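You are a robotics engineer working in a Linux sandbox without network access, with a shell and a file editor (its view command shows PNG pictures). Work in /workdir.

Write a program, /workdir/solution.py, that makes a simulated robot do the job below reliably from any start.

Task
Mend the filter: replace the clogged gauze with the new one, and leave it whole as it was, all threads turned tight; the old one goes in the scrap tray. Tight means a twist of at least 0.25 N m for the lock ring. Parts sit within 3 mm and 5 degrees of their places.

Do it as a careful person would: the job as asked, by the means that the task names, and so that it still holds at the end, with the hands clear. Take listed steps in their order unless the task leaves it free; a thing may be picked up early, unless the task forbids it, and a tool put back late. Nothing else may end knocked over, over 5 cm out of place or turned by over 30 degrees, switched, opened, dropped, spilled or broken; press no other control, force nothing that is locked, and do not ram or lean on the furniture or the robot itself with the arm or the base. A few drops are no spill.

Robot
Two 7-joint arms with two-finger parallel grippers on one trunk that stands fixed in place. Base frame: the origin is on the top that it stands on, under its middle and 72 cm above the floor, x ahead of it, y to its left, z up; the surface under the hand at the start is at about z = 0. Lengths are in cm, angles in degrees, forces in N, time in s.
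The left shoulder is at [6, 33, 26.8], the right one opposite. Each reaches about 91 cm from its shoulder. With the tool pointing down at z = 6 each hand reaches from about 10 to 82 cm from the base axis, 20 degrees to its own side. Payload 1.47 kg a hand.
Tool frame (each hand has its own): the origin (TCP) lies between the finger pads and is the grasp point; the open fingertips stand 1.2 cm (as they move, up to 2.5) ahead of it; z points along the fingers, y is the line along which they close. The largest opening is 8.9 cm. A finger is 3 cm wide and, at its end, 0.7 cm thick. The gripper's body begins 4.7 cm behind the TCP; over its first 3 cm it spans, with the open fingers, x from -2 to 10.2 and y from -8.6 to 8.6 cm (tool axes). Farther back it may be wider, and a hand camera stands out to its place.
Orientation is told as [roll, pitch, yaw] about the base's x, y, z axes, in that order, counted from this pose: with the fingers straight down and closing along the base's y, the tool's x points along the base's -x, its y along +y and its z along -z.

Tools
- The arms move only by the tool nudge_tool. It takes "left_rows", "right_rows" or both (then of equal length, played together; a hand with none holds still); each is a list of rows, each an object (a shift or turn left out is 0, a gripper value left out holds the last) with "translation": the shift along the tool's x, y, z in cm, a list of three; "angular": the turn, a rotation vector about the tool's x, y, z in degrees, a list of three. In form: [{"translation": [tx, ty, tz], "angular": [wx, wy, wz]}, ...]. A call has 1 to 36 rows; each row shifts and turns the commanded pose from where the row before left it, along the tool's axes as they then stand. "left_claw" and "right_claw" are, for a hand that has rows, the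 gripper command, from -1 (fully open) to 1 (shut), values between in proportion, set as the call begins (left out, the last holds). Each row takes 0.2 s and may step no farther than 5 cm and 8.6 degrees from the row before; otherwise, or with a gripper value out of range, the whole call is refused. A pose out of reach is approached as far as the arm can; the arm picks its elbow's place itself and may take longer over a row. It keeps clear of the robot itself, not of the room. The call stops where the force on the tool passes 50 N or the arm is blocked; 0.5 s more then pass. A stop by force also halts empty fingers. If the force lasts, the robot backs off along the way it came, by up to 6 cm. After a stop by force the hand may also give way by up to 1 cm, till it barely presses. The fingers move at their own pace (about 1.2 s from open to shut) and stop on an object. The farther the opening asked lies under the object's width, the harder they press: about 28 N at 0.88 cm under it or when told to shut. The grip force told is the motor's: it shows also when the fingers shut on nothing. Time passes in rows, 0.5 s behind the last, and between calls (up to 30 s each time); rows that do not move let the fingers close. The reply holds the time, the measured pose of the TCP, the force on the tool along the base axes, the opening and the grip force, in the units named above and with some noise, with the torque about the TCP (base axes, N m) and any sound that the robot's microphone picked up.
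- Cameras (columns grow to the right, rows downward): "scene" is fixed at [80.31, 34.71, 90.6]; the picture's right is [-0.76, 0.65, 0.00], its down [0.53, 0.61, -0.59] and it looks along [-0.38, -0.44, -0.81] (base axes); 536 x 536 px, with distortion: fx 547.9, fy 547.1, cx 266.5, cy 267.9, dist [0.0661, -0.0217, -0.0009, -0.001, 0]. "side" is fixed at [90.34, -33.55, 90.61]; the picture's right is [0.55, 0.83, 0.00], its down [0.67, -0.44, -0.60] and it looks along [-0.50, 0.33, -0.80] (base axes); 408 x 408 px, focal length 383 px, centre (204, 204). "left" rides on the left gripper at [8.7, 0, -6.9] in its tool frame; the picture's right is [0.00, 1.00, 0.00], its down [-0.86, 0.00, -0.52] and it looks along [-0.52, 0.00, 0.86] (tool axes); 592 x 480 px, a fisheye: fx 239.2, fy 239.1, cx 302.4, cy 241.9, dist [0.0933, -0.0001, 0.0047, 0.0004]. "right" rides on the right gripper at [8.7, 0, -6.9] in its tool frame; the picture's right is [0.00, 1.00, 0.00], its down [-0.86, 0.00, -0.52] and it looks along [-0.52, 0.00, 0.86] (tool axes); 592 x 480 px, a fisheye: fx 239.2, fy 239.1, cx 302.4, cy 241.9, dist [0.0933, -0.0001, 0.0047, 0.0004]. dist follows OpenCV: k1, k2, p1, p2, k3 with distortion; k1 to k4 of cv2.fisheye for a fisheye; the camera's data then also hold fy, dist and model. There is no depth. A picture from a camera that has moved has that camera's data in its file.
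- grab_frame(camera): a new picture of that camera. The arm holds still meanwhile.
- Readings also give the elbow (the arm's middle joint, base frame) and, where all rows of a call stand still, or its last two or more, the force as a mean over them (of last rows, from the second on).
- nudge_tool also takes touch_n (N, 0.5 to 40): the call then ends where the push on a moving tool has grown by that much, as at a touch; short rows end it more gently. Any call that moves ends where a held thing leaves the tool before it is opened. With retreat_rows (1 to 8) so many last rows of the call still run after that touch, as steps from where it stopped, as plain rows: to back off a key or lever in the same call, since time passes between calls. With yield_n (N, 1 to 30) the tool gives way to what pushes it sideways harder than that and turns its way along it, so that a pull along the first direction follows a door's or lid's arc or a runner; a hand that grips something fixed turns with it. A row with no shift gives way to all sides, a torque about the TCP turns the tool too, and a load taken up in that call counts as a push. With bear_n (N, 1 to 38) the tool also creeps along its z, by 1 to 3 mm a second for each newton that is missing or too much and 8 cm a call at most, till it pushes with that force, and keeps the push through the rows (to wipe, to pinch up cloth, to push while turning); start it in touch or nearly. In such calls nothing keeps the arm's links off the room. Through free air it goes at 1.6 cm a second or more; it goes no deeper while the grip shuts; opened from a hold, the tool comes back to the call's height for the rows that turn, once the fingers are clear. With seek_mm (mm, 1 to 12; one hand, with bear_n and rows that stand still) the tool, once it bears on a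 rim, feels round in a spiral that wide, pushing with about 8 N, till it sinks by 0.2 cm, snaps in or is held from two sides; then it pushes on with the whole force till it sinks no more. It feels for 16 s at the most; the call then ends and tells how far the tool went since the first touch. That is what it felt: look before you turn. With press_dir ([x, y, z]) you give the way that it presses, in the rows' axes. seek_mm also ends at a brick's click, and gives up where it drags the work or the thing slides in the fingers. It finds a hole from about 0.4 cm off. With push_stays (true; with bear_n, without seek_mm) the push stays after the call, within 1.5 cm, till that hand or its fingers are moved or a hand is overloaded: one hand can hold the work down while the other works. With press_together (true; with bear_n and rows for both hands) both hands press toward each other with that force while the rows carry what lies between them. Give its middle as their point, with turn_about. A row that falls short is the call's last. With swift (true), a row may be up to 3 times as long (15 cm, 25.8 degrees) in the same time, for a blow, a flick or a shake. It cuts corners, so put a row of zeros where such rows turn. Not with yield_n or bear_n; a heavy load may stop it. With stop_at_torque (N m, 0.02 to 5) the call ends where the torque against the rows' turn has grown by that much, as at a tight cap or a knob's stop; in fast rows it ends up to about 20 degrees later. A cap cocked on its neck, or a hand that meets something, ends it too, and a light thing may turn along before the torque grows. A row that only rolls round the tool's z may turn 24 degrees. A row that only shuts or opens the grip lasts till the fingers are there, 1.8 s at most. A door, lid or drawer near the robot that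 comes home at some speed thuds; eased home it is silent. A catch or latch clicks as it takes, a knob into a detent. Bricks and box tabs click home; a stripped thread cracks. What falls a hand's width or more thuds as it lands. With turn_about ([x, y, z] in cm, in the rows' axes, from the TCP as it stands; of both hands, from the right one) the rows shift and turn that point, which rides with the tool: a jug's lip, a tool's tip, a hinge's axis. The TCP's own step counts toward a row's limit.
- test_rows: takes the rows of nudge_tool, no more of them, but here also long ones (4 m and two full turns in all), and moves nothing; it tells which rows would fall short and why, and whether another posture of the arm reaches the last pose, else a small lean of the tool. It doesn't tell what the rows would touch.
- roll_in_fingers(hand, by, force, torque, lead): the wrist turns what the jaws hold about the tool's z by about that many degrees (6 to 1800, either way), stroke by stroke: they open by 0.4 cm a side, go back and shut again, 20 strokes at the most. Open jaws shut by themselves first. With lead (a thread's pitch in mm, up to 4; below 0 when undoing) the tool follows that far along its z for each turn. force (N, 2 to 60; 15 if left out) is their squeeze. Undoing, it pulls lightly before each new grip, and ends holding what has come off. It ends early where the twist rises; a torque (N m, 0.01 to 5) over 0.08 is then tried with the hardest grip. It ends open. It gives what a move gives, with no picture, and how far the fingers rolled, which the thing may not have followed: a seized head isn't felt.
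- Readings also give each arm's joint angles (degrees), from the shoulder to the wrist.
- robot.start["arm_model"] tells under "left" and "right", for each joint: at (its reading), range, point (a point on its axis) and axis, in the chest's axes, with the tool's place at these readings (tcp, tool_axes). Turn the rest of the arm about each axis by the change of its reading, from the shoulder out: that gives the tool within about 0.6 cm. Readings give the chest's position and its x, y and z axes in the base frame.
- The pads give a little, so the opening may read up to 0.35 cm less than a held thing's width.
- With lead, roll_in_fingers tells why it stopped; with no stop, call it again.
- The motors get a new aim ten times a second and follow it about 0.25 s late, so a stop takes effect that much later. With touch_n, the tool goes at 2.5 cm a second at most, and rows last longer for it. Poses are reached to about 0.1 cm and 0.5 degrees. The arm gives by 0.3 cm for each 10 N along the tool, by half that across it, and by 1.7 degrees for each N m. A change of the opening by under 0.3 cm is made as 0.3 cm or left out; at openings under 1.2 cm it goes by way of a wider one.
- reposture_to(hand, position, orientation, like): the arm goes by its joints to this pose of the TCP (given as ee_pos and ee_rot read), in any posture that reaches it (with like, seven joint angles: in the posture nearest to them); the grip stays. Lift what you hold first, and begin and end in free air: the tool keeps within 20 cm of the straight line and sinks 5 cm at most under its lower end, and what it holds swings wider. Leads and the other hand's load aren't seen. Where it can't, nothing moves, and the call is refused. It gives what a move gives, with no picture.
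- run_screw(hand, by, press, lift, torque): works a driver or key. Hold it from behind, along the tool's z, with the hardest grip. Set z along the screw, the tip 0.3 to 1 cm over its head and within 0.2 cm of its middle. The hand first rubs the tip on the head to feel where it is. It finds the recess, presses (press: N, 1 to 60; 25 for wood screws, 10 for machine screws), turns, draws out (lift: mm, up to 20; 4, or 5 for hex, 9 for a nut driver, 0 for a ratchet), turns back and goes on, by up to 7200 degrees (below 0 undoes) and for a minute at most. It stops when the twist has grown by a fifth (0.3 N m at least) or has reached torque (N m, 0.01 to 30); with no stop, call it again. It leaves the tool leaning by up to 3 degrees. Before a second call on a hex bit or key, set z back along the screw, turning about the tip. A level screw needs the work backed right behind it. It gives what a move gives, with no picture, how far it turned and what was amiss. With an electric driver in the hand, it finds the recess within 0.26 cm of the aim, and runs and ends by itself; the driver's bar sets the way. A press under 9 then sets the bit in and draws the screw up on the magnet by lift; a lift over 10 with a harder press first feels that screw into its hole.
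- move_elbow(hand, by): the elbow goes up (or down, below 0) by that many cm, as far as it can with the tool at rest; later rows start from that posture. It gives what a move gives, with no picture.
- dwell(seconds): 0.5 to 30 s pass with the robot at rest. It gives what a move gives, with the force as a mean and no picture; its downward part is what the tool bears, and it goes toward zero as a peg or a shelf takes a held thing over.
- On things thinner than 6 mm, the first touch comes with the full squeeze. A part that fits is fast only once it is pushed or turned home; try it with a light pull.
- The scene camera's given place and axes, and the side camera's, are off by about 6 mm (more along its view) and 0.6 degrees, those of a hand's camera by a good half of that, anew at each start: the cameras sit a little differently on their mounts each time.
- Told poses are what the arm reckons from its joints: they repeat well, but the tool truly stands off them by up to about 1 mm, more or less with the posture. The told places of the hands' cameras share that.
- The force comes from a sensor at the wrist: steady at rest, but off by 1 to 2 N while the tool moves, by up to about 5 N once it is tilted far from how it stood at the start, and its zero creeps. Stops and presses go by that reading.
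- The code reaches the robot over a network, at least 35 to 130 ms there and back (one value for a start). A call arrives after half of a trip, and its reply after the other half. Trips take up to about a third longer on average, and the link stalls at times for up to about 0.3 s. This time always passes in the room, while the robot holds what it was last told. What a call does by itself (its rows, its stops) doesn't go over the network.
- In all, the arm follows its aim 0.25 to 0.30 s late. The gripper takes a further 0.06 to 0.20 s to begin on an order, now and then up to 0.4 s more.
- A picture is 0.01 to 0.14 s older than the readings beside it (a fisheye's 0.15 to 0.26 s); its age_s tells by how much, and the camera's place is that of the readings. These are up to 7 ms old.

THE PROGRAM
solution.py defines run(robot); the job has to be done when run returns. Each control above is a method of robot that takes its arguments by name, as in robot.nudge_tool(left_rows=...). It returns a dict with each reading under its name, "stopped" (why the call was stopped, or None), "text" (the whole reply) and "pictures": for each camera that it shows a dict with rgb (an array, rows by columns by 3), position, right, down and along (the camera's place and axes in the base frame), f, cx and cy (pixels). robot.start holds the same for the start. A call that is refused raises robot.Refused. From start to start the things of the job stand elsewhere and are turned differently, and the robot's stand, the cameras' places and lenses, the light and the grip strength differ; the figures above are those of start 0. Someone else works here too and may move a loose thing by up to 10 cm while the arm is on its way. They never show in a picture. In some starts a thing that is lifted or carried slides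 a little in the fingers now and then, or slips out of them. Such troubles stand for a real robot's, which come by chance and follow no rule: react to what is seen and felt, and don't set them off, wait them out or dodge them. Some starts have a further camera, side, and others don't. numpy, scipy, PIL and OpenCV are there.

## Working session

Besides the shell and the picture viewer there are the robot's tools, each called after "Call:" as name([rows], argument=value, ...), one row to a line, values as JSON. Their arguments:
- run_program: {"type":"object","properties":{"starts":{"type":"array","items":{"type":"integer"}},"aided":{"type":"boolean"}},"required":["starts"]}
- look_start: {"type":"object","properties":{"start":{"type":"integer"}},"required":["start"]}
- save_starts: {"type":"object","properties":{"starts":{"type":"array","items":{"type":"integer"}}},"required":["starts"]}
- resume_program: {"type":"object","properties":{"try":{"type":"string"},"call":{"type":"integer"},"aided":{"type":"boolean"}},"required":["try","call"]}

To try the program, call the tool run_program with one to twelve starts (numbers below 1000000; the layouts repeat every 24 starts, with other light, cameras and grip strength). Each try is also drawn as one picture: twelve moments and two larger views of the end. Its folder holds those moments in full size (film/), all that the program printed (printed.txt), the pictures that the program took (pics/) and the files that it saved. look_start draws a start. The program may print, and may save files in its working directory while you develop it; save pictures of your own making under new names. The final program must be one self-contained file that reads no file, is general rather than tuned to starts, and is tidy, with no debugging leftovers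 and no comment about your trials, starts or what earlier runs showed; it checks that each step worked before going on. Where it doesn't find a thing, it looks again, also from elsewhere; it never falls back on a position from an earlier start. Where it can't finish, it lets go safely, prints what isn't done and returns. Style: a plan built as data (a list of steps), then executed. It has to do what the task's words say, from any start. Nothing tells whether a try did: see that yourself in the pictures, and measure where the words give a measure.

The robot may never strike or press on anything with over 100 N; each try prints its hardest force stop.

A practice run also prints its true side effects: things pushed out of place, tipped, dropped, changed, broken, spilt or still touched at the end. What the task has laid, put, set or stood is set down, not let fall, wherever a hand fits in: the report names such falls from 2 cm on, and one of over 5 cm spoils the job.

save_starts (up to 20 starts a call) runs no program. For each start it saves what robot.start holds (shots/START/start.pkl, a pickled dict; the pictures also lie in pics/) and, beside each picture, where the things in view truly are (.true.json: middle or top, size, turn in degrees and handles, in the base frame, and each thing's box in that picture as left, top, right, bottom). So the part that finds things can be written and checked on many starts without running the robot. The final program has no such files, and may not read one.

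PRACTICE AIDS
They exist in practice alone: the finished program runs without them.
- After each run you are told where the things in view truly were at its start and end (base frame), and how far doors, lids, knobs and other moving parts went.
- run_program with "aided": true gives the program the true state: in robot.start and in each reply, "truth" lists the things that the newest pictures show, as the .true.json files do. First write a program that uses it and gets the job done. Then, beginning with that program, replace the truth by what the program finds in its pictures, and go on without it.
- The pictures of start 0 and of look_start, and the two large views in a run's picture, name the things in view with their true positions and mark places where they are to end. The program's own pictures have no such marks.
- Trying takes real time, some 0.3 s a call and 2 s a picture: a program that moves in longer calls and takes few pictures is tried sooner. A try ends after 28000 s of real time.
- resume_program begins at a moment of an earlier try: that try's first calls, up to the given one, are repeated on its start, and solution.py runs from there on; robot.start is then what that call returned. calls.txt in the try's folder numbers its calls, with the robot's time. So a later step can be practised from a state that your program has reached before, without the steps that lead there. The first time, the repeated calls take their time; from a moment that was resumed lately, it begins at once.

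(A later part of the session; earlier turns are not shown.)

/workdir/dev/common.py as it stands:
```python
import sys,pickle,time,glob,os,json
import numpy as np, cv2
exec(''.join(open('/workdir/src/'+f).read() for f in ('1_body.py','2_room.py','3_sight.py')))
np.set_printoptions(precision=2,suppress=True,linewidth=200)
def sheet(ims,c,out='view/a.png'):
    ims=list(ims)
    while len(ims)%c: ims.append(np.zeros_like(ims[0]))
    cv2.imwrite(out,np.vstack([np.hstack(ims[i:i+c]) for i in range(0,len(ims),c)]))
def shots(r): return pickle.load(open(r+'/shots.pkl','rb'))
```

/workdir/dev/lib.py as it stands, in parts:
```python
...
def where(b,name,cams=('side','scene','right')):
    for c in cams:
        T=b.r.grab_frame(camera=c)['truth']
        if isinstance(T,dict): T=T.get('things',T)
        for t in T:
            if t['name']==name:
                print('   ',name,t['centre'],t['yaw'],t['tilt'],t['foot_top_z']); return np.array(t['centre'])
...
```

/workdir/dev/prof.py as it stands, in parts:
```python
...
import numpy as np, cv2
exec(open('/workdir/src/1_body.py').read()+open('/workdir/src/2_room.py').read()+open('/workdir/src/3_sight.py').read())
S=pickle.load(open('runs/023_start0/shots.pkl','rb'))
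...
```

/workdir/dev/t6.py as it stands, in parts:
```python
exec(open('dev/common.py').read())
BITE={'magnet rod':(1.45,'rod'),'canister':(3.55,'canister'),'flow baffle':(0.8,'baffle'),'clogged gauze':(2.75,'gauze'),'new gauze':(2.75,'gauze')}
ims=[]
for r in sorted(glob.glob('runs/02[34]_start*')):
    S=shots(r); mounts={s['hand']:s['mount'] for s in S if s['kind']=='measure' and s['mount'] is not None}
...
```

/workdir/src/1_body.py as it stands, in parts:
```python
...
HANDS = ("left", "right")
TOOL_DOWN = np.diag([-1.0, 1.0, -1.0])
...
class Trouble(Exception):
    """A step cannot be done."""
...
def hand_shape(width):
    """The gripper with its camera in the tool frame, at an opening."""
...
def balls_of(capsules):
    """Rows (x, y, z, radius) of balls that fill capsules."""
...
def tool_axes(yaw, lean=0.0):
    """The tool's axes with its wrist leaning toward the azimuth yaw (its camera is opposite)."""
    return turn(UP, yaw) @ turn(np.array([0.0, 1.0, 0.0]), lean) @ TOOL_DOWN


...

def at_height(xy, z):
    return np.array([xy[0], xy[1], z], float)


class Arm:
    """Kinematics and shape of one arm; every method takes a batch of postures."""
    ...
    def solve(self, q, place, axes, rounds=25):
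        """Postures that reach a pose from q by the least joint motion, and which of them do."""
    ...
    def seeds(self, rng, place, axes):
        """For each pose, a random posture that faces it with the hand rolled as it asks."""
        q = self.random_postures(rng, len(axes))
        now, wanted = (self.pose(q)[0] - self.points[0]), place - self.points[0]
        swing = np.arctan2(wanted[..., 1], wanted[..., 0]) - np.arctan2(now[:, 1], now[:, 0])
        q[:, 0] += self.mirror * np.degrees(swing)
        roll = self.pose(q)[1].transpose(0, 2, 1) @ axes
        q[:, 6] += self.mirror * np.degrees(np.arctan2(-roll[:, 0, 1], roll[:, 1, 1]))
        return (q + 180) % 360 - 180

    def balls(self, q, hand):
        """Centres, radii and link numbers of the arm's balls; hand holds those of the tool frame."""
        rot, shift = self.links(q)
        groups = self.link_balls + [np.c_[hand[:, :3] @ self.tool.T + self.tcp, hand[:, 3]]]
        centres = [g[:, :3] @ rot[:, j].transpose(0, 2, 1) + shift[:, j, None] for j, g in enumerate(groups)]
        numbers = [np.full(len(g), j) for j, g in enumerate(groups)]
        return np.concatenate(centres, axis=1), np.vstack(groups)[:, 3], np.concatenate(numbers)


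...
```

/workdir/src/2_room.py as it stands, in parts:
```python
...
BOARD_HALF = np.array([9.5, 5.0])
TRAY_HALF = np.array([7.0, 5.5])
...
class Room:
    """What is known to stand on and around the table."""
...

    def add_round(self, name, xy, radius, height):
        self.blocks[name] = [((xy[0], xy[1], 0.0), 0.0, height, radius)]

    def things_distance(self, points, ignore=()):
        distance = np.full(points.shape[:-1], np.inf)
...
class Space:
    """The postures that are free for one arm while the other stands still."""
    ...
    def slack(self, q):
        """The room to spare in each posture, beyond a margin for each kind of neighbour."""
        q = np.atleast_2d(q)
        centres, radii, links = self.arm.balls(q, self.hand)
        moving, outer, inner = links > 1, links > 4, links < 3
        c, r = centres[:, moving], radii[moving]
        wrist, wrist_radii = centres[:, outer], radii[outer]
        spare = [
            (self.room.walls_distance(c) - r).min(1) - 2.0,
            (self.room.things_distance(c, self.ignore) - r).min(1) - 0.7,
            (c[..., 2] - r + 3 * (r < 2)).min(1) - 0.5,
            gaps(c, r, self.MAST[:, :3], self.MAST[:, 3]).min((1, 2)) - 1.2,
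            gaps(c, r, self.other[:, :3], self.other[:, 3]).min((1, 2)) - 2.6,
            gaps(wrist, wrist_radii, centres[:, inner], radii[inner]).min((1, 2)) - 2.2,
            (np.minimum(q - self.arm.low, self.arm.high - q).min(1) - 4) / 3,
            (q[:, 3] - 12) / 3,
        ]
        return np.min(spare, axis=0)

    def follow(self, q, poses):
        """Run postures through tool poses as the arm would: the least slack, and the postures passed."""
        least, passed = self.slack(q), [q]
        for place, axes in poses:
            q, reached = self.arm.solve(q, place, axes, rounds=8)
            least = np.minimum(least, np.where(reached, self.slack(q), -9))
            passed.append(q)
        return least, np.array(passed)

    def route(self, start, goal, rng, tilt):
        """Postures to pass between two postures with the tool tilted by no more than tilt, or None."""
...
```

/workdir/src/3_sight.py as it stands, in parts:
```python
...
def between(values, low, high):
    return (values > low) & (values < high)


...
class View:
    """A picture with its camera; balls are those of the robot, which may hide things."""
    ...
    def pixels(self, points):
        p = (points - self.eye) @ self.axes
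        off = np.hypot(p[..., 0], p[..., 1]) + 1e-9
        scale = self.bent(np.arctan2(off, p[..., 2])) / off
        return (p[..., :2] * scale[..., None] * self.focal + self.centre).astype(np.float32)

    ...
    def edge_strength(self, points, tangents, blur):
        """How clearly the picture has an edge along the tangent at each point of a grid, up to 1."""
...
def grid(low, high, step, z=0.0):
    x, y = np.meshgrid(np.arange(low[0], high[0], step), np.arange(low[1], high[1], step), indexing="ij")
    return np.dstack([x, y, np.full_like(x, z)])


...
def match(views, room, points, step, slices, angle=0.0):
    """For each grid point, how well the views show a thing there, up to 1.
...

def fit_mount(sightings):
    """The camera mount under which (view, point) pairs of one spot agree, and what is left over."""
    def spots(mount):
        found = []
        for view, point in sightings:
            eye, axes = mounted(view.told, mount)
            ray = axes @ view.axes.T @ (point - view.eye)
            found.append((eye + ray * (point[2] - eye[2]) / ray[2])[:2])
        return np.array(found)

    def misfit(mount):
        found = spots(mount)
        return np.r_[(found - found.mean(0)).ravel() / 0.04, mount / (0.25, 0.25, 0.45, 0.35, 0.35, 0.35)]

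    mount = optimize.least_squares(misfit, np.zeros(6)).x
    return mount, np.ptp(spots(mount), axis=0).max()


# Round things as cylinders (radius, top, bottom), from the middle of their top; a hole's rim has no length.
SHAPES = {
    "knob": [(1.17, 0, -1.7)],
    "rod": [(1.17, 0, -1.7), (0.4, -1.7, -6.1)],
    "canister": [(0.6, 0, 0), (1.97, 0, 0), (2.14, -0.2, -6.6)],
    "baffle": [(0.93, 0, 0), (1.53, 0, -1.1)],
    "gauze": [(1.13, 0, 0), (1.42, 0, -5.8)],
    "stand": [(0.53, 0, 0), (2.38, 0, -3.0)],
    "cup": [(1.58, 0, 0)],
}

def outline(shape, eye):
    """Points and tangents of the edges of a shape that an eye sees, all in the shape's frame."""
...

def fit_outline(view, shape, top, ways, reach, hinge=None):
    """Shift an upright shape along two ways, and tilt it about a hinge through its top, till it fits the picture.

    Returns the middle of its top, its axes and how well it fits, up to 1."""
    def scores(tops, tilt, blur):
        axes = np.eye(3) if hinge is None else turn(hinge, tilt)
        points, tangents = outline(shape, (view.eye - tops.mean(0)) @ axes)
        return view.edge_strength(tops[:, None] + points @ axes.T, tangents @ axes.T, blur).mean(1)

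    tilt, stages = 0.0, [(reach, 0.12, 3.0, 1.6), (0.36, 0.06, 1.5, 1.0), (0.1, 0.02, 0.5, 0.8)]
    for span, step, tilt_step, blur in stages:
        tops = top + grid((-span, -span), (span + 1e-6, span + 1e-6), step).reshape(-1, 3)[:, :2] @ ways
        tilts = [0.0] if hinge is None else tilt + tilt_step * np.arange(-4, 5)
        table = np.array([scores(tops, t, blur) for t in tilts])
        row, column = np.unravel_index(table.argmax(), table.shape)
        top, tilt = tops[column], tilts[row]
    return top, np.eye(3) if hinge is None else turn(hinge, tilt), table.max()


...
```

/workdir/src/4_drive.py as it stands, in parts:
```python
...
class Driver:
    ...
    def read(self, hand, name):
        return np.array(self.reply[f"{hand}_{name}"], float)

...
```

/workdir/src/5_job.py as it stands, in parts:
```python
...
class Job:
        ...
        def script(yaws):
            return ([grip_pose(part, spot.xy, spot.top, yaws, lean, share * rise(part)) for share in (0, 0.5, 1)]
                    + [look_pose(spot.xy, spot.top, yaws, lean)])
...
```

View /workdir/view/a.png

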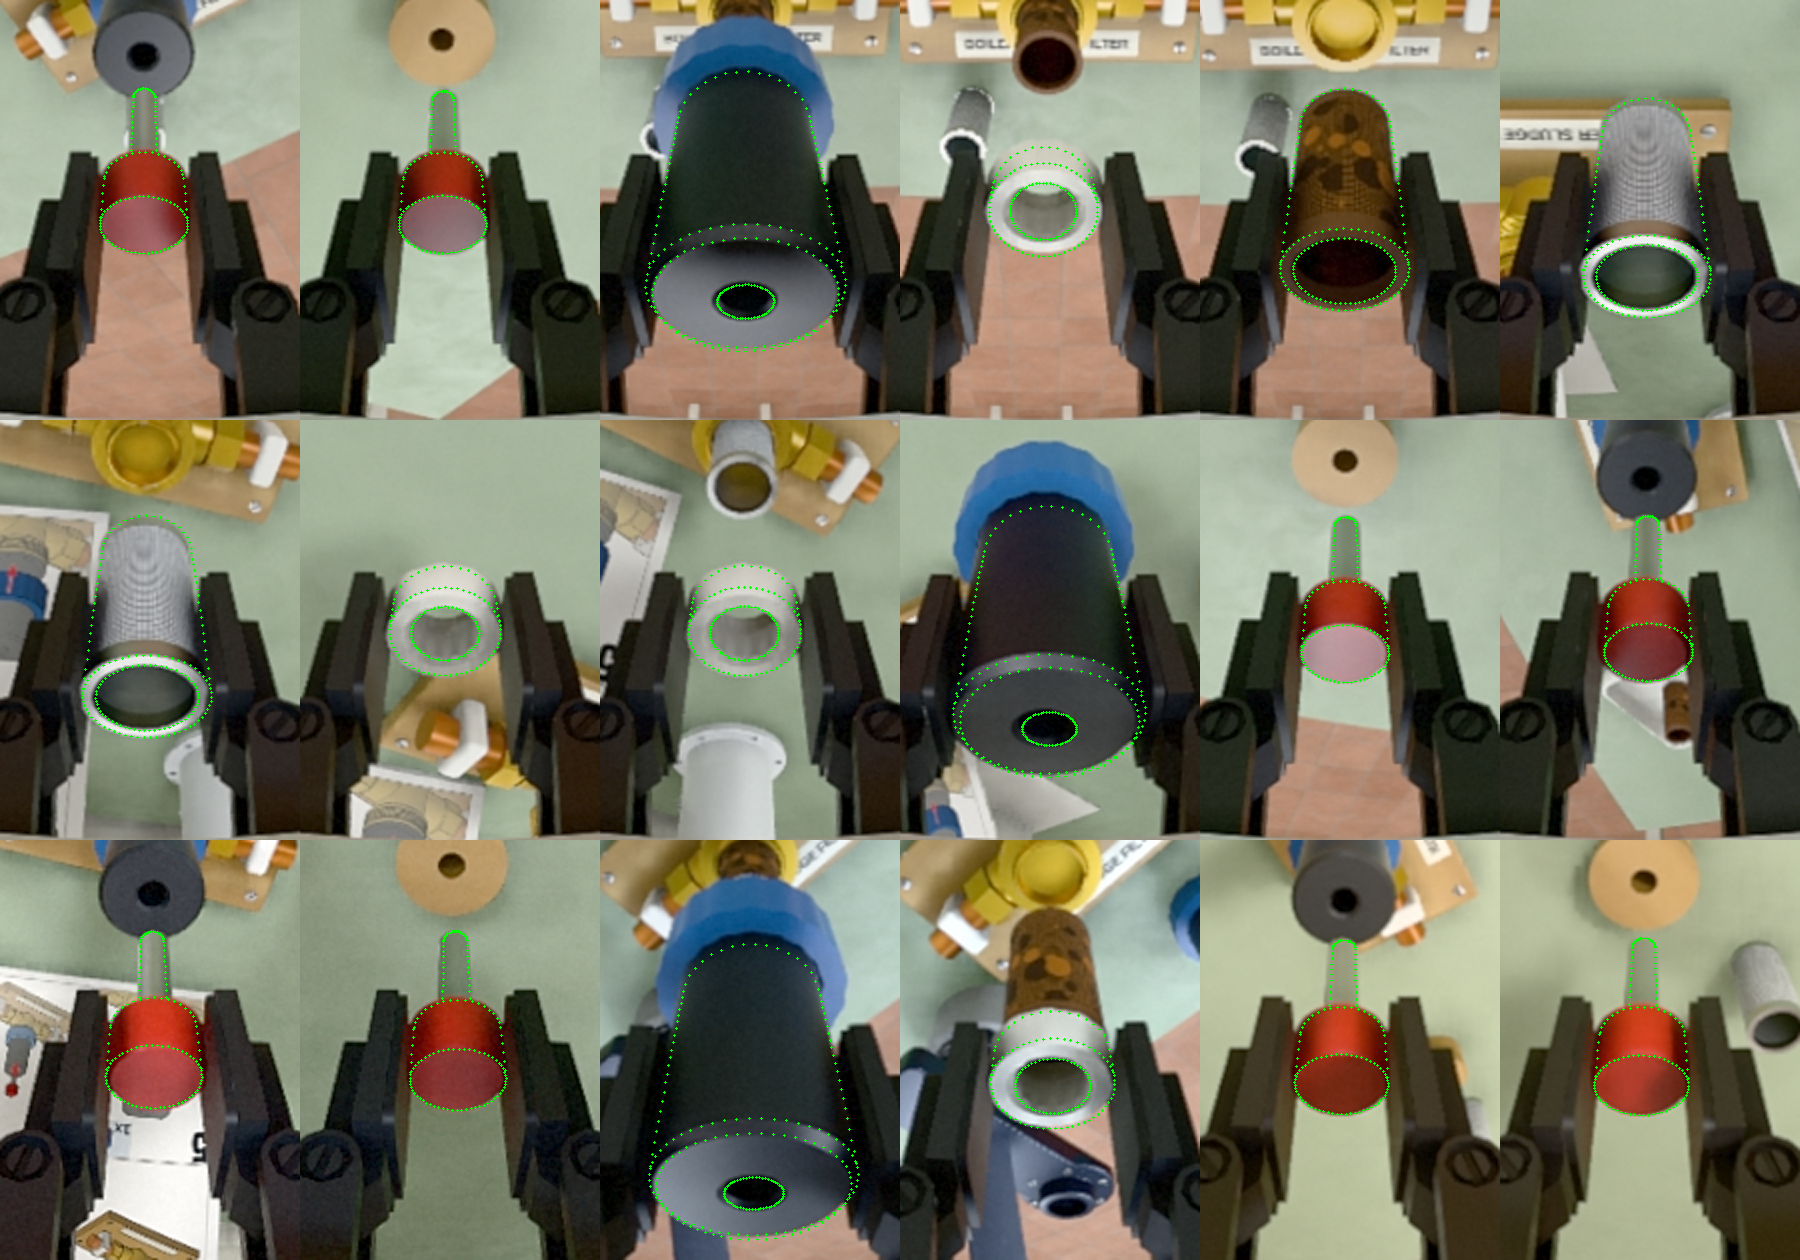

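```bash
cd /workdir && cat > dev/t7.py <<'E'
exec(open('dev/common.py').read())
import collections
D=collections.defaultdict(list)
for r in sorted(glob.glob('runs/02[34]_start*')):
    n=collections.Counter()
    for s in shots(r):
        if s['kind']!='measure' or n[s['feature']]>=2: continue
        v=View(s['pic'],s['balls'],np.zeros(6) if s['mount'] is None else s['mount'])
        top,ax,sc=fit_outline(v,SHAPES[s['feature']],at_height(s['xy'],s['top']),np.eye(3)[:2],3.0)
        if np.linalg.norm(top[:2]-s['true'][:2])<1: 
            n[s['feature']]+=1
            c=v.pixels(top).round().astype(int); v.shades=v.shades[c[1]-70:c[1]+70,c[0]-70:c[0]+70].copy(); v.centre=v.centre-(c-70); v.rgb=v.tone=None
            D[s['feature']].append((v,top))
offs=grid((-0.12,-0.12),(0.121,0.121),0.03).reshape(-1,3)
def total(shape,data):
    t=0
    for v,top in data:
        p,tg=outline(shape,v.eye-top); t+=v.edge_strength((top+offs)[:,None]+p,tg,0.8).mean(1).max()
    return t/len(data)
FREE={'knob':[(0,0),(0,2)],'canister':[(0,0),(1,0),(2,0),(2,1),(2,2)],'baffle':[(0,0),(1,0),(1,2)],'gauze':[(0,0),(1,0),(1,2)],'stand':[(0,0),(1,0),(1,2)],'cup':[(0,0)]}
for f,data in D.items():
    sh=[list(c) for c in SHAPES[f]]; before=total(sh,data)
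    for rnd in range(2):
        for i,j in FREE[f]:
            base=sh[i][j]; best=[]
            for d in np.arange(-5,6)*(0.02 if j==0 else 0.04 if j==1 else 0.08):
                sh[i][j]=base+d; best.append((total(sh,data),base+d))
            sh[i][j]=round(float(max(best)[1]),2)
    print(f,len(data),sh,'%.3f -> %.3f'%(before,total(sh,data)))
E
python3 dev/t7.py
```

```text
knob 18 [[1.05, 0, -1.78]] 0.379 -> 0.412
stand 7 [[0.61, 0, 0], [2.4, 0, -3.0]] 0.483 -> 0.498
canister 13 [[0.56, 0, 0], [2.11, 0, 0], [2.12, 0.0, -6.6]] 0.422 -> 0.454
baffle 12 [[1.03, 0, 0], [1.51, 0, -1.02]] 0.460 -> 0.478
gauze 7 [[1.17, 0, 0], [1.42, 0, -5.4]] 0.498 -> 0.512
cup 2 [[1.58, 0, 0]] 0.410 -> 0.410
```

```bash
cd /workdir && python3 - <<'E'
p='src/3_sight.py'; s=open(p).read()
a=s.index('SHAPES = {'); b=s.index('}',a)
s=s[:a]+'''SHAPES = {
    "knob": [(1.06, 0, -1.75)],
    "rod": [(1.06, 0, -1.75), (0.42, -1.75, -6.1)],
    "canister": [(0.56, 0, 0), (2.13, -0.1, -6.6)],
    "baffle": [(1.02, 0, 0), (1.51, 0, -1.05)],
    "gauze": [(1.17, 0, 0), (1.42, 0, -5.6)],
    "stand": [(0.6, 0, 0), (2.4, 0, -3.0)],
    "cup": [(1.58, 0, 0)],
'''+s[b:]
open(p,'w').write(s)
E
cat > dev/t8.py <<'E'
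exec(open('dev/common.py').read())
import collections
E=collections.defaultdict(list)
for r in sorted(glob.glob(sys.argv[1])):
    M=[s for s in shots(r) if s['kind']=='measure' and s['true'] is not None]
    for h in HANDS:
        H=[s for s in M if s['hand']==h]
        if len(H)<6: continue
        def fit(s,m):
            v=View(s['pic'],s['balls'],m); return v,fit_outline(v,SHAPES[s['feature']],at_height(s['xy'],s['top']),np.eye(3)[:2],3.0)[0]
        mount,left=fit_mount([fit(s,np.zeros(6)) for s in H[:5]])
        rows=[]
        for s in H:
            v,top=fit(s,mount); e=top[:2]-s['true'][:2]
            if np.linalg.norm(e)<1: rows.append((s['feature'],e,s['pose'][1]))
        base=np.mean([e for _,e,_ in rows[:5]],axis=0)
        print(r[-8:],h,H[0]['feature'],'mount',mount,'left %.2f'%left,'base',base)
        for f,e,R in rows[5:]:
            y=R[:2,1]; x=np.array([-y[1],y[0]])
            E[f].append([(e-base)@x,(e-base)@y])
for f,e in E.items(): print(f,len(e),'mean',np.mean(e,0),'sd',np.std(e,0),'max',np.abs(e).max(0))
E
python3 dev/t8.py 'runs/02[34]_start*'
```

```text
3_start0 right knob mount [ 0.04  0.23 -0.66  0.08  0.09  0.02] left 0.09 base [0.06 0.04]
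4_start1 left canister mount [-0.16 -0.41  0.13  0.18  0.2   0.3 ] left 0.08 base [ 0.04 -0.04]
4_start1 right knob mount [-0.21  0.27  0.54 -0.28 -0.12  0.01] left 0.06 base [-0.16 -0.04]
_start11 left knob mount [ 0.14  0.17  0.09 -0.08 -0.06 -0.06] left 0.07 base [ 0.02 -0.02]
_start11 right gauze mount [ 0.03  0.14  0.13 -0.1  -0.01 -0.01] left 0.03 base [ 0.15 -0.04]
_start12 left knob mount [ 0.2  -0.    0.41 -0.17  0.13 -0.01] left 0.07 base [0.03 0.1 ]
_start14 right knob mount [-0.08 -0.08 -0.25  0.11  0.26  0.26] left 0.12 base [ 0.06 -0.12]
4_start3 left knob mount [ 0.21 -0.03 -0.15  0.08 -0.08 -0.09] left 0.06 base [0.17 0.08]
4_start4 right knob mount [ 0.23  0.26 -0.31  0.01  0.4   0.11] left 0.13 base [0.01 0.14]
4_start7 left knob mount [-0.03  0.02 -0.4   0.22  0.14  0.1 ] left 0.10 base [-0.03 -0.02]
knob 17 mean [0. 0.] sd [0.05 0.03] max [0.12 0.07]
stand 7 mean [-0.05 -0.01] sd [0.06 0.04] max [0.14 0.08]
canister 30 mean [ 0.01 -0.02] sd [0.08 0.06] max [0.19 0.11]
baffle 15 mean [-0.01 -0.01] sd [0.05 0.06] max [0.11 0.14]
gauze 10 mean [-0.03 -0.01] sd [0.06 0.04] max [0.13 0.07]
cup 2 mean [-0.05 -0.04] sd [0.04 0.03] max [0.09 0.07]
```

```bash
cd /workdir && cp -r src src_v1 && python3 - <<'E'
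p='src/3_sight.py'; s=open(p).read()
a=s.index('def fit_outline'); 
s=s[:a]+'''def fit_outline(view, shape, top, reach):
    """Shift an upright shape level till it fits the picture; returns the middle of its top and the fit, up to 1."""
    for span, step, blur in ((reach, 0.12, 1.6), (0.36, 0.06, 1.0), (0.1, 0.02, 0.8)):
        tops = top + grid((-span, -span), (span + 1e-6, span + 1e-6), step).reshape(-1, 3)
        points, tangents = outline(shape, view.eye - top)
        scores = view.edge_strength(tops[:, None] + points, tangents, blur).mean(1)
        top = tops[scores.argmax()]
    return top, scores.max()


def find_round(view, shape, xy, z, reach):
    """Where the top of an upright round thing is, at a height and near a spot, or None."""
    top, score = fit_outline(view, SHAPES[shape], at_height(xy, z), reach)
    return top[:2] if score > 0.27 else None


LOOKS = {
    "filter": [("red", 16.5, 0, 1.1), ("blue", 8.0, 0, 3.0)],
    "board": [("other", 1.2, BOARD_HALF - 0.3, 0)],
    "stand": [("wood", 2.8, 0, 2.2), ("wood", 0.6, 0, 2.2)],
    "tray": [("white", 1.5, TRAY_HALF - 0.3, 0)],
    "new gauze": [("steel", z, 0, 1.3) for z in (0.8, 3.0, 5.3)],
    "canister": [("blue", 1.2, 0, 3.0), ("steel", 7.6, 0, 2.0)],
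    "flow baffle": [("white", 1.5, 0, 1.5)],
}
'''
s=s.replace('''def fit_mount(''','''def find_turn(views, room, slices, xy):
    """How a thing that stands at a known spot is turned."""
    points = grid(xy - 13, xy + 13.5, 1.0)
    return max(np.arange(0.0, 180.0, 5.0), key=lambda angle: match(views, room, points, 1.0, slices, angle)[13, 13])


def fit_mount(''')
s=s.replace('''    "rod": [(1.06, 0, -1.75), (0.42, -1.75, -6.1)],
''','')
open(p,'w').write(s)

p='src/2_room.py'; s=open(p).read()
s=s.replace('''    def add_round(self, name, xy, radius, height):
        self.blocks[name] = [((xy[0], xy[1], 0.0), 0.0, height, radius)]

''','')
s=s.replace('''            (q[:, 3] - 12) / 3,
''','''            (q[:, 3] - 12) / 3,  # the elbow is not stretched
            (q[:, 5] - 4) / 3,  # the wrist is not flipped
''')
open(p,'w').write(s)
E
cat > src/4_drive.py <<'E'

# ---------------------------------------------------------------- moving

# script gives, for an array of options, the tool's poses from the work backward to where it begins;
# width is the opening meanwhile, ignore names what the hand is meant to come near, liking favours options.
Work = namedtuple("Work", "hand script options width ignore liking", defaults=((), 0.0))
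Stance = namedtuple("Stance", "score slack option posture")
YAWS = np.arange(-180.0, 180.0, 15.0)


def other_hand(hand):
    return HANDS[1 - HANDS.index(hand)]


def wrapped(degrees):
    return (degrees + 180) % 360 - 180


class Driver:
    """The robot, with its last readings, its commanded poses and what it knows of the room."""

    def __init__(self, robot):
        self.robot, self.reply, self.room = robot, robot.start, Room()
        self.rng = np.random.default_rng(0)
        self.arms = {hand: Arm(robot.start, hand) for hand in HANDS}
        self.aim = {hand: self.pose(hand) for hand in HANDS}
        self.load = {hand: [] for hand in HANDS}  # capsules of what each hand holds
        self.mounts = {}  # how each hand's camera is off
        self.parked = set()

    def read(self, hand, name):
        return np.array(self.reply[f"{hand}_{name}"], float)

    def posture(self, hand):
        return self.read(hand, "joint angles")

    def pose(self, hand):
        rotation = Rotation.from_euler("xyz", self.read(hand, "ee_rot"), degrees=True)
        return self.read(hand, "ee_pos"), rotation.as_matrix() @ TOOL_DOWN

    def hand_balls(self, hand):
        return balls_of(hand_shape(self.read(hand, "width")) + self.load[hand])

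    def balls(self, hand, posture=None):
        centres, radii, _ = self.arms[hand].balls(self.posture(hand) if posture is None else posture,
                                                  self.hand_balls(hand))
        return np.c_[centres[0], radii]

    def look(self, camera):
        self.rest()
        return self.view(camera, self.robot.grab_frame(camera=camera)["pictures"][camera])

    def view(self, camera, picture):
        balls = np.vstack([Space.MAST] + [self.balls(hand) for hand in HANDS])
        return View(picture, balls, self.mounts.get(camera, np.zeros(6)))

    def rest(self):
        self.reply = self.robot.dwell(seconds=0.5)

    def nudge(self, hand, rows, **options):
        """Play rows; returns why they were stopped, if they were."""
        self.reply = self.robot.nudge_tool(**{f"{hand}_rows": rows}, **options)
        return self.reply["stopped"]

    def grip(self, hand, width):
        """Drive the fingers to an opening; returns the opening that they reach."""
        self.nudge(hand, [{}, {}], **{f"{hand}_claw": float(np.clip(1 - width / 4.45, -1, 1))})
        return self.read(hand, "width")

    def move(self, hand, place, axes, step=3.0, turn_step=8.0, **options):
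        """Go straight to a pose, in rows of at most step and turn_step; returns why it stopped short."""
        start, now = self.aim[hand]
        twist = Rotation.from_matrix(now.T @ axes).as_rotvec()
        count = int(max(np.linalg.norm(place - start) / step, np.degrees(np.linalg.norm(twist)) / turn_step)) + 1
        rows = []
        for _ in range(count):
            rows.append({"translation": (now.T @ (place - start) / count).tolist(),
                         "angular": (np.degrees(twist) / count).tolist()})
            now = now @ Rotation.from_rotvec(twist / count).as_matrix()
        self.aim[hand] = (place, axes)
        for first in range(0, count, 36):
            stopped = self.nudge(hand, rows[first:first + 36], **options)
            if stopped:
                self.aim[hand] = self.pose(hand)
                return stopped
        return None

    def settle(self, hand, place, axes, within=0.05):
        """Go to a pose in free air and take out what is left of the error."""
        for _ in range(5):
            stopped = self.move(hand, place, axes)
            self.rest()
            self.aim[hand] = at, now = self.pose(hand)
            if stopped or np.abs(at - place).max() < within and np.abs(now - axes).max() < 0.012:
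                break
        if np.linalg.norm(at - place) > 0.5:
            raise Trouble(f"the {hand} hand does not get to {place.round(1)}")

    def roll(self, hand, yaw, **options):
        """Turn a tool that points down by an angle about the upright; returns why it stopped short."""
        count = int(abs(yaw) / 12) + 1
        stopped = self.nudge(hand, [{"angular": [0, 0, -yaw / count]}] * count, **options)
        self.aim[hand] = self.pose(hand)
        return stopped

    def home(self, hand):
        """The posture to rest in: the hand high up and turned outward."""
        q = np.array([(swing, 12, 0, 100, 0, 68, 0) for swing in range(-140, -20, 10)], float)
        space = Space(self.arms[hand], self.room, Space.MAST, balls_of(hand_shape(8.9)))
        return q[np.argmax(np.minimum(space.slack(q), 6) - np.abs(q[:, 0] + 80) / 30)]

    def park(self, hand):
        if hand not in self.parked:
            if not self.travel(hand, self.home(hand)):
                raise Trouble(f"the {hand} arm finds no way aside")
            self.parked.add(hand)

    def space(self, work):
        idle = other_hand(work.hand)
        return Space(self.arms[work.hand], self.room, self.balls(idle, self.home(idle)),
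                     balls_of(hand_shape(work.width)), work.ignore)

    def stance(self, work, seed=0):
        """The option and the posture to begin in that give most room for a work with least strain."""
        arm, space, repeats = self.arms[work.hand], self.space(work), 300 // len(work.options) + 4
        options = np.concatenate([work.options] * repeats)
        liking = np.tile(np.broadcast_to(work.liking, len(work.options)), repeats)
        poses = [(np.broadcast_to(place, (len(options), 3)), axes) for place, axes in work.script(options)]
        first, reached = arm.solve(arm.seeds(np.random.default_rng(seed), *poses[0]), *poses[0])
        slack = np.where(reached, space.slack(first), -9)
        kept = np.argsort(-slack)[:max(np.sum(slack > -1), 1)]
        least, q = space.follow(first[kept], [(place[kept], axes[kept]) for place, axes in poses[1:]])
        least = np.minimum(least, slack[kept])
        effort = np.abs(q - self.posture(work.hand)) @ (1, 1, 1, 1, 1, 1, 0.4)
        score = (np.minimum(least, 2.5) + 2 * np.minimum(least - 0.5, 0) + liking[kept]
                 - 0.001 * effort - 0.005 * arm.strain(q))
        best = score.argmax()
        return Stance(score[best], least[best], options[kept[best]], q[best])

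    def slack_ahead(self, work, option):
        """The least room for a work from the posture that the arm is in."""
        poses = work.script(np.array([option]))[::-1]
        return self.space(work).follow(self.posture(work.hand)[None], poses)[0][0]

    def take(self, work):
        """Bring a hand to where a work begins, with the other one parked; returns the option chosen."""
        self.park(other_hand(work.hand))
        for _ in range(2):
            for seed in (0, *self.rng.integers(1, 10 ** 6, 2)):
                stance = self.stance(work, seed)
                if (stance.slack > -0.5 and self.travel(work.hand, stance.posture)
                        and self.slack_ahead(work, stance.option) > min(stance.slack, 0.5) - 0.6):
                    return stance.option
        raise Trouble(f"the {work.hand} arm has no room to work")

    def travel(self, hand, goal):
        """Go through free air to the tool pose of a posture; tells whether the arm got there."""
        arm = self.arms[hand]
        self.parked.discard(hand)
        for _ in range(4):
            space = Space(arm, self.room, self.balls(other_hand(hand)), self.hand_balls(hand))
            way = space.route(self.posture(hand), goal, self.rng, 40 if self.load[hand] else 60)
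            if way is not None:
                all(self.swing(hand, posture) for posture in way)
            place, axes = arm.pose(goal)
            if np.abs(self.pose(hand)[0] - place).max() < 1 and np.abs(self.pose(hand)[1] - axes).max() < 0.05:
                return True
        return False

    def swing(self, hand, goal):
        """Go straight by the joints, in short swings; tells whether the arm kept to that way."""
        arm, start = self.arms[hand], self.posture(hand)
        for q in np.linspace(start, goal, int(np.abs(goal - start)[:6].max() / 45) + 2)[1:]:
            place, axes = arm.pose(q)
            angles = Rotation.from_matrix(axes[0] @ TOOL_DOWN).as_euler("xyz", degrees=True)
            try:
                self.reply = self.robot.reposture_to(hand=hand, position=place[0].tolist(),
                                                     orientation=angles.tolist(), like=q.tolist())
            except self.robot.Refused:
                return False
            self.aim[hand] = self.pose(hand)
            if self.reply["stopped"] or np.abs(self.balls(hand) - self.balls(hand, q)).max() > 6:
                return False
        return True
E
python3 - <<'E'
p='/workdir/src/2_room.py'; s=open(p).read()
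s=s.replace('''the least slack, and the postures passed."""
        least, passed = self.slack(q), [q]''','''the least slack, and the last postures."""
        least = self.slack(q)''').replace('''            passed.append(q)
        return least, np.array(passed)''','''        return least, q''')
open(p,'w').write(s)
p='/workdir/src/1_body.py'; s=open(p).read()
s=s.replace('''    def balls(self, q, hand):''','''    def strain(self, q):
        """How far, in degrees, postures are twisted out of the upright plane through shoulder and tool."""
        out = self.pose(q)[0] - self.points[0]
        aside = q[:, 0] - self.mirror * np.degrees(np.arctan2(out[:, 1], out[:, 0]))
        return np.abs(wrapped(aside)) + np.abs(q[:, 2]) + np.abs(q[:, 4])

    def balls(self, q, hand):''')
s=s.replace('''def at_height(xy, z):
    return np.array([xy[0], xy[1], z], float)
''','''def wrapped(degrees):
    return (degrees + 180) % 360 - 180


def at_height(xy, z):
    return np.concatenate([xy, np.full(np.shape(xy)[:-1] + (1,), z, float)], axis=-1)
''').replace("        return (q + 180) % 360 - 180\n","        return wrapped(q)\n")
open(p,'w').write(s)
p='/workdir/src/4_drive.py'; s=open(p).read()
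s=s.replace('''def wrapped(degrees):
    return (degrees + 180) % 360 - 180


''','')
open(p,'w').write(s)
E
cat > dev/t9.py <<'E'
exec(open('dev/common.py').read())
# clearance (degrees) between the sight lines to a target's rim and the held part / fingers
P={'rod':(2.4,1.45,1.2,6.1,[(2.4,3.6),(2.1,1.7)]),'canister':(4.35,3.55,3.0,9.0,[(1.5,1.3),(3.0,7.8)]),'baffle':(3.15,.8,1.6,1.8,[(1.45,1.1),(2,1.8)]),'gauze':(2.9,2.75,1.5,5.8,[(1.6,4.6)])}
for name,(w,bite,r,L,targets) in P.items():
  for lean in (0,20,-25,45,55):
    R=tool_axes(0.,float(lean)); s=np.sin(np.radians(lean))
    top=(bite-1.5*abs(s)*(1-abs(s)))*R[2]+(-1.5*s,0,2.4)
    out=[]
    for aside in (-3,0,2,3,4,5,6,7,8,9,10):
        tcp=np.array([aside,0,9.]); eye=tcp+R@(8.7,0,-6.9); t=tcp+R@top; ok=True
        for tr,dz in targets:
            pts=np.array([(x,0,-dz) for x in np.linspace(-tr,tr,5)])
            rays=pts+np.linspace(0,1,200)[:,None,None]*(eye-pts)
            rr=np.where(rays[...,2]>t[2]-1.75,r,0.45) if name=='rod' else r
            hid=(np.abs(rays[...,0]-t[0])<rr+0.15)&between(rays[...,2],t[2]-L,t[2])
            q=(rays-tcp)@R; hid|=(np.abs(q[...,0])<1.5)&between(q[...,2],-5,2.4)&(tr>w/2+0.8)
            d=(pts-eye)@R; ang=np.degrees(np.arctan2(-d[:,0],d[:,2]))
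            ok&=not hid.any() and ang.max()<68 and ang.min()>-20
        if ok: out.append(aside)
    print(name,lean,out)
E
python3 dev/t9.py
```

```text
rod 0 [2, 3, 4, 5, 6, 7, 8, 9, 10]
rod 20 [3, 4, 5, 6, 7, 8, 9, 10]
rod -25 [0, 2, 3, 4, 5, 6, 7]
rod 45 [7, 8, 9, 10]
rod 55 [9, 10]
canister 0 [4, 5, 6, 7, 8, 9, 10]
canister 20 [6, 7, 8, 9, 10]
canister -25 [3, 4, 5, 6]
canister 45 []
canister 55 []
baffle 0 [0, 2, 3, 4, 5, 6, 7, 8, 9, 10]
baffle 20 [3, 4, 5, 6, 7, 8, 9, 10]
baffle -25 [-3, 0, 2, 3, 4, 5, 6, 7]
baffle 45 [6, 7, 8, 9, 10]
baffle 55 [-3, 8, 9, 10]
gauze 0 [0, 2, 3, 4, 5, 6, 7, 8, 9, 10]
gauze 20 [2, 3, 4, 5, 6, 7, 8, 9, 10]
gauze -25 [-3, 0, 2, 3, 4, 5, 6, 7]
gauze 45 [6, 7, 8, 9, 10]
gauze 55 [-3, 9, 10]
```

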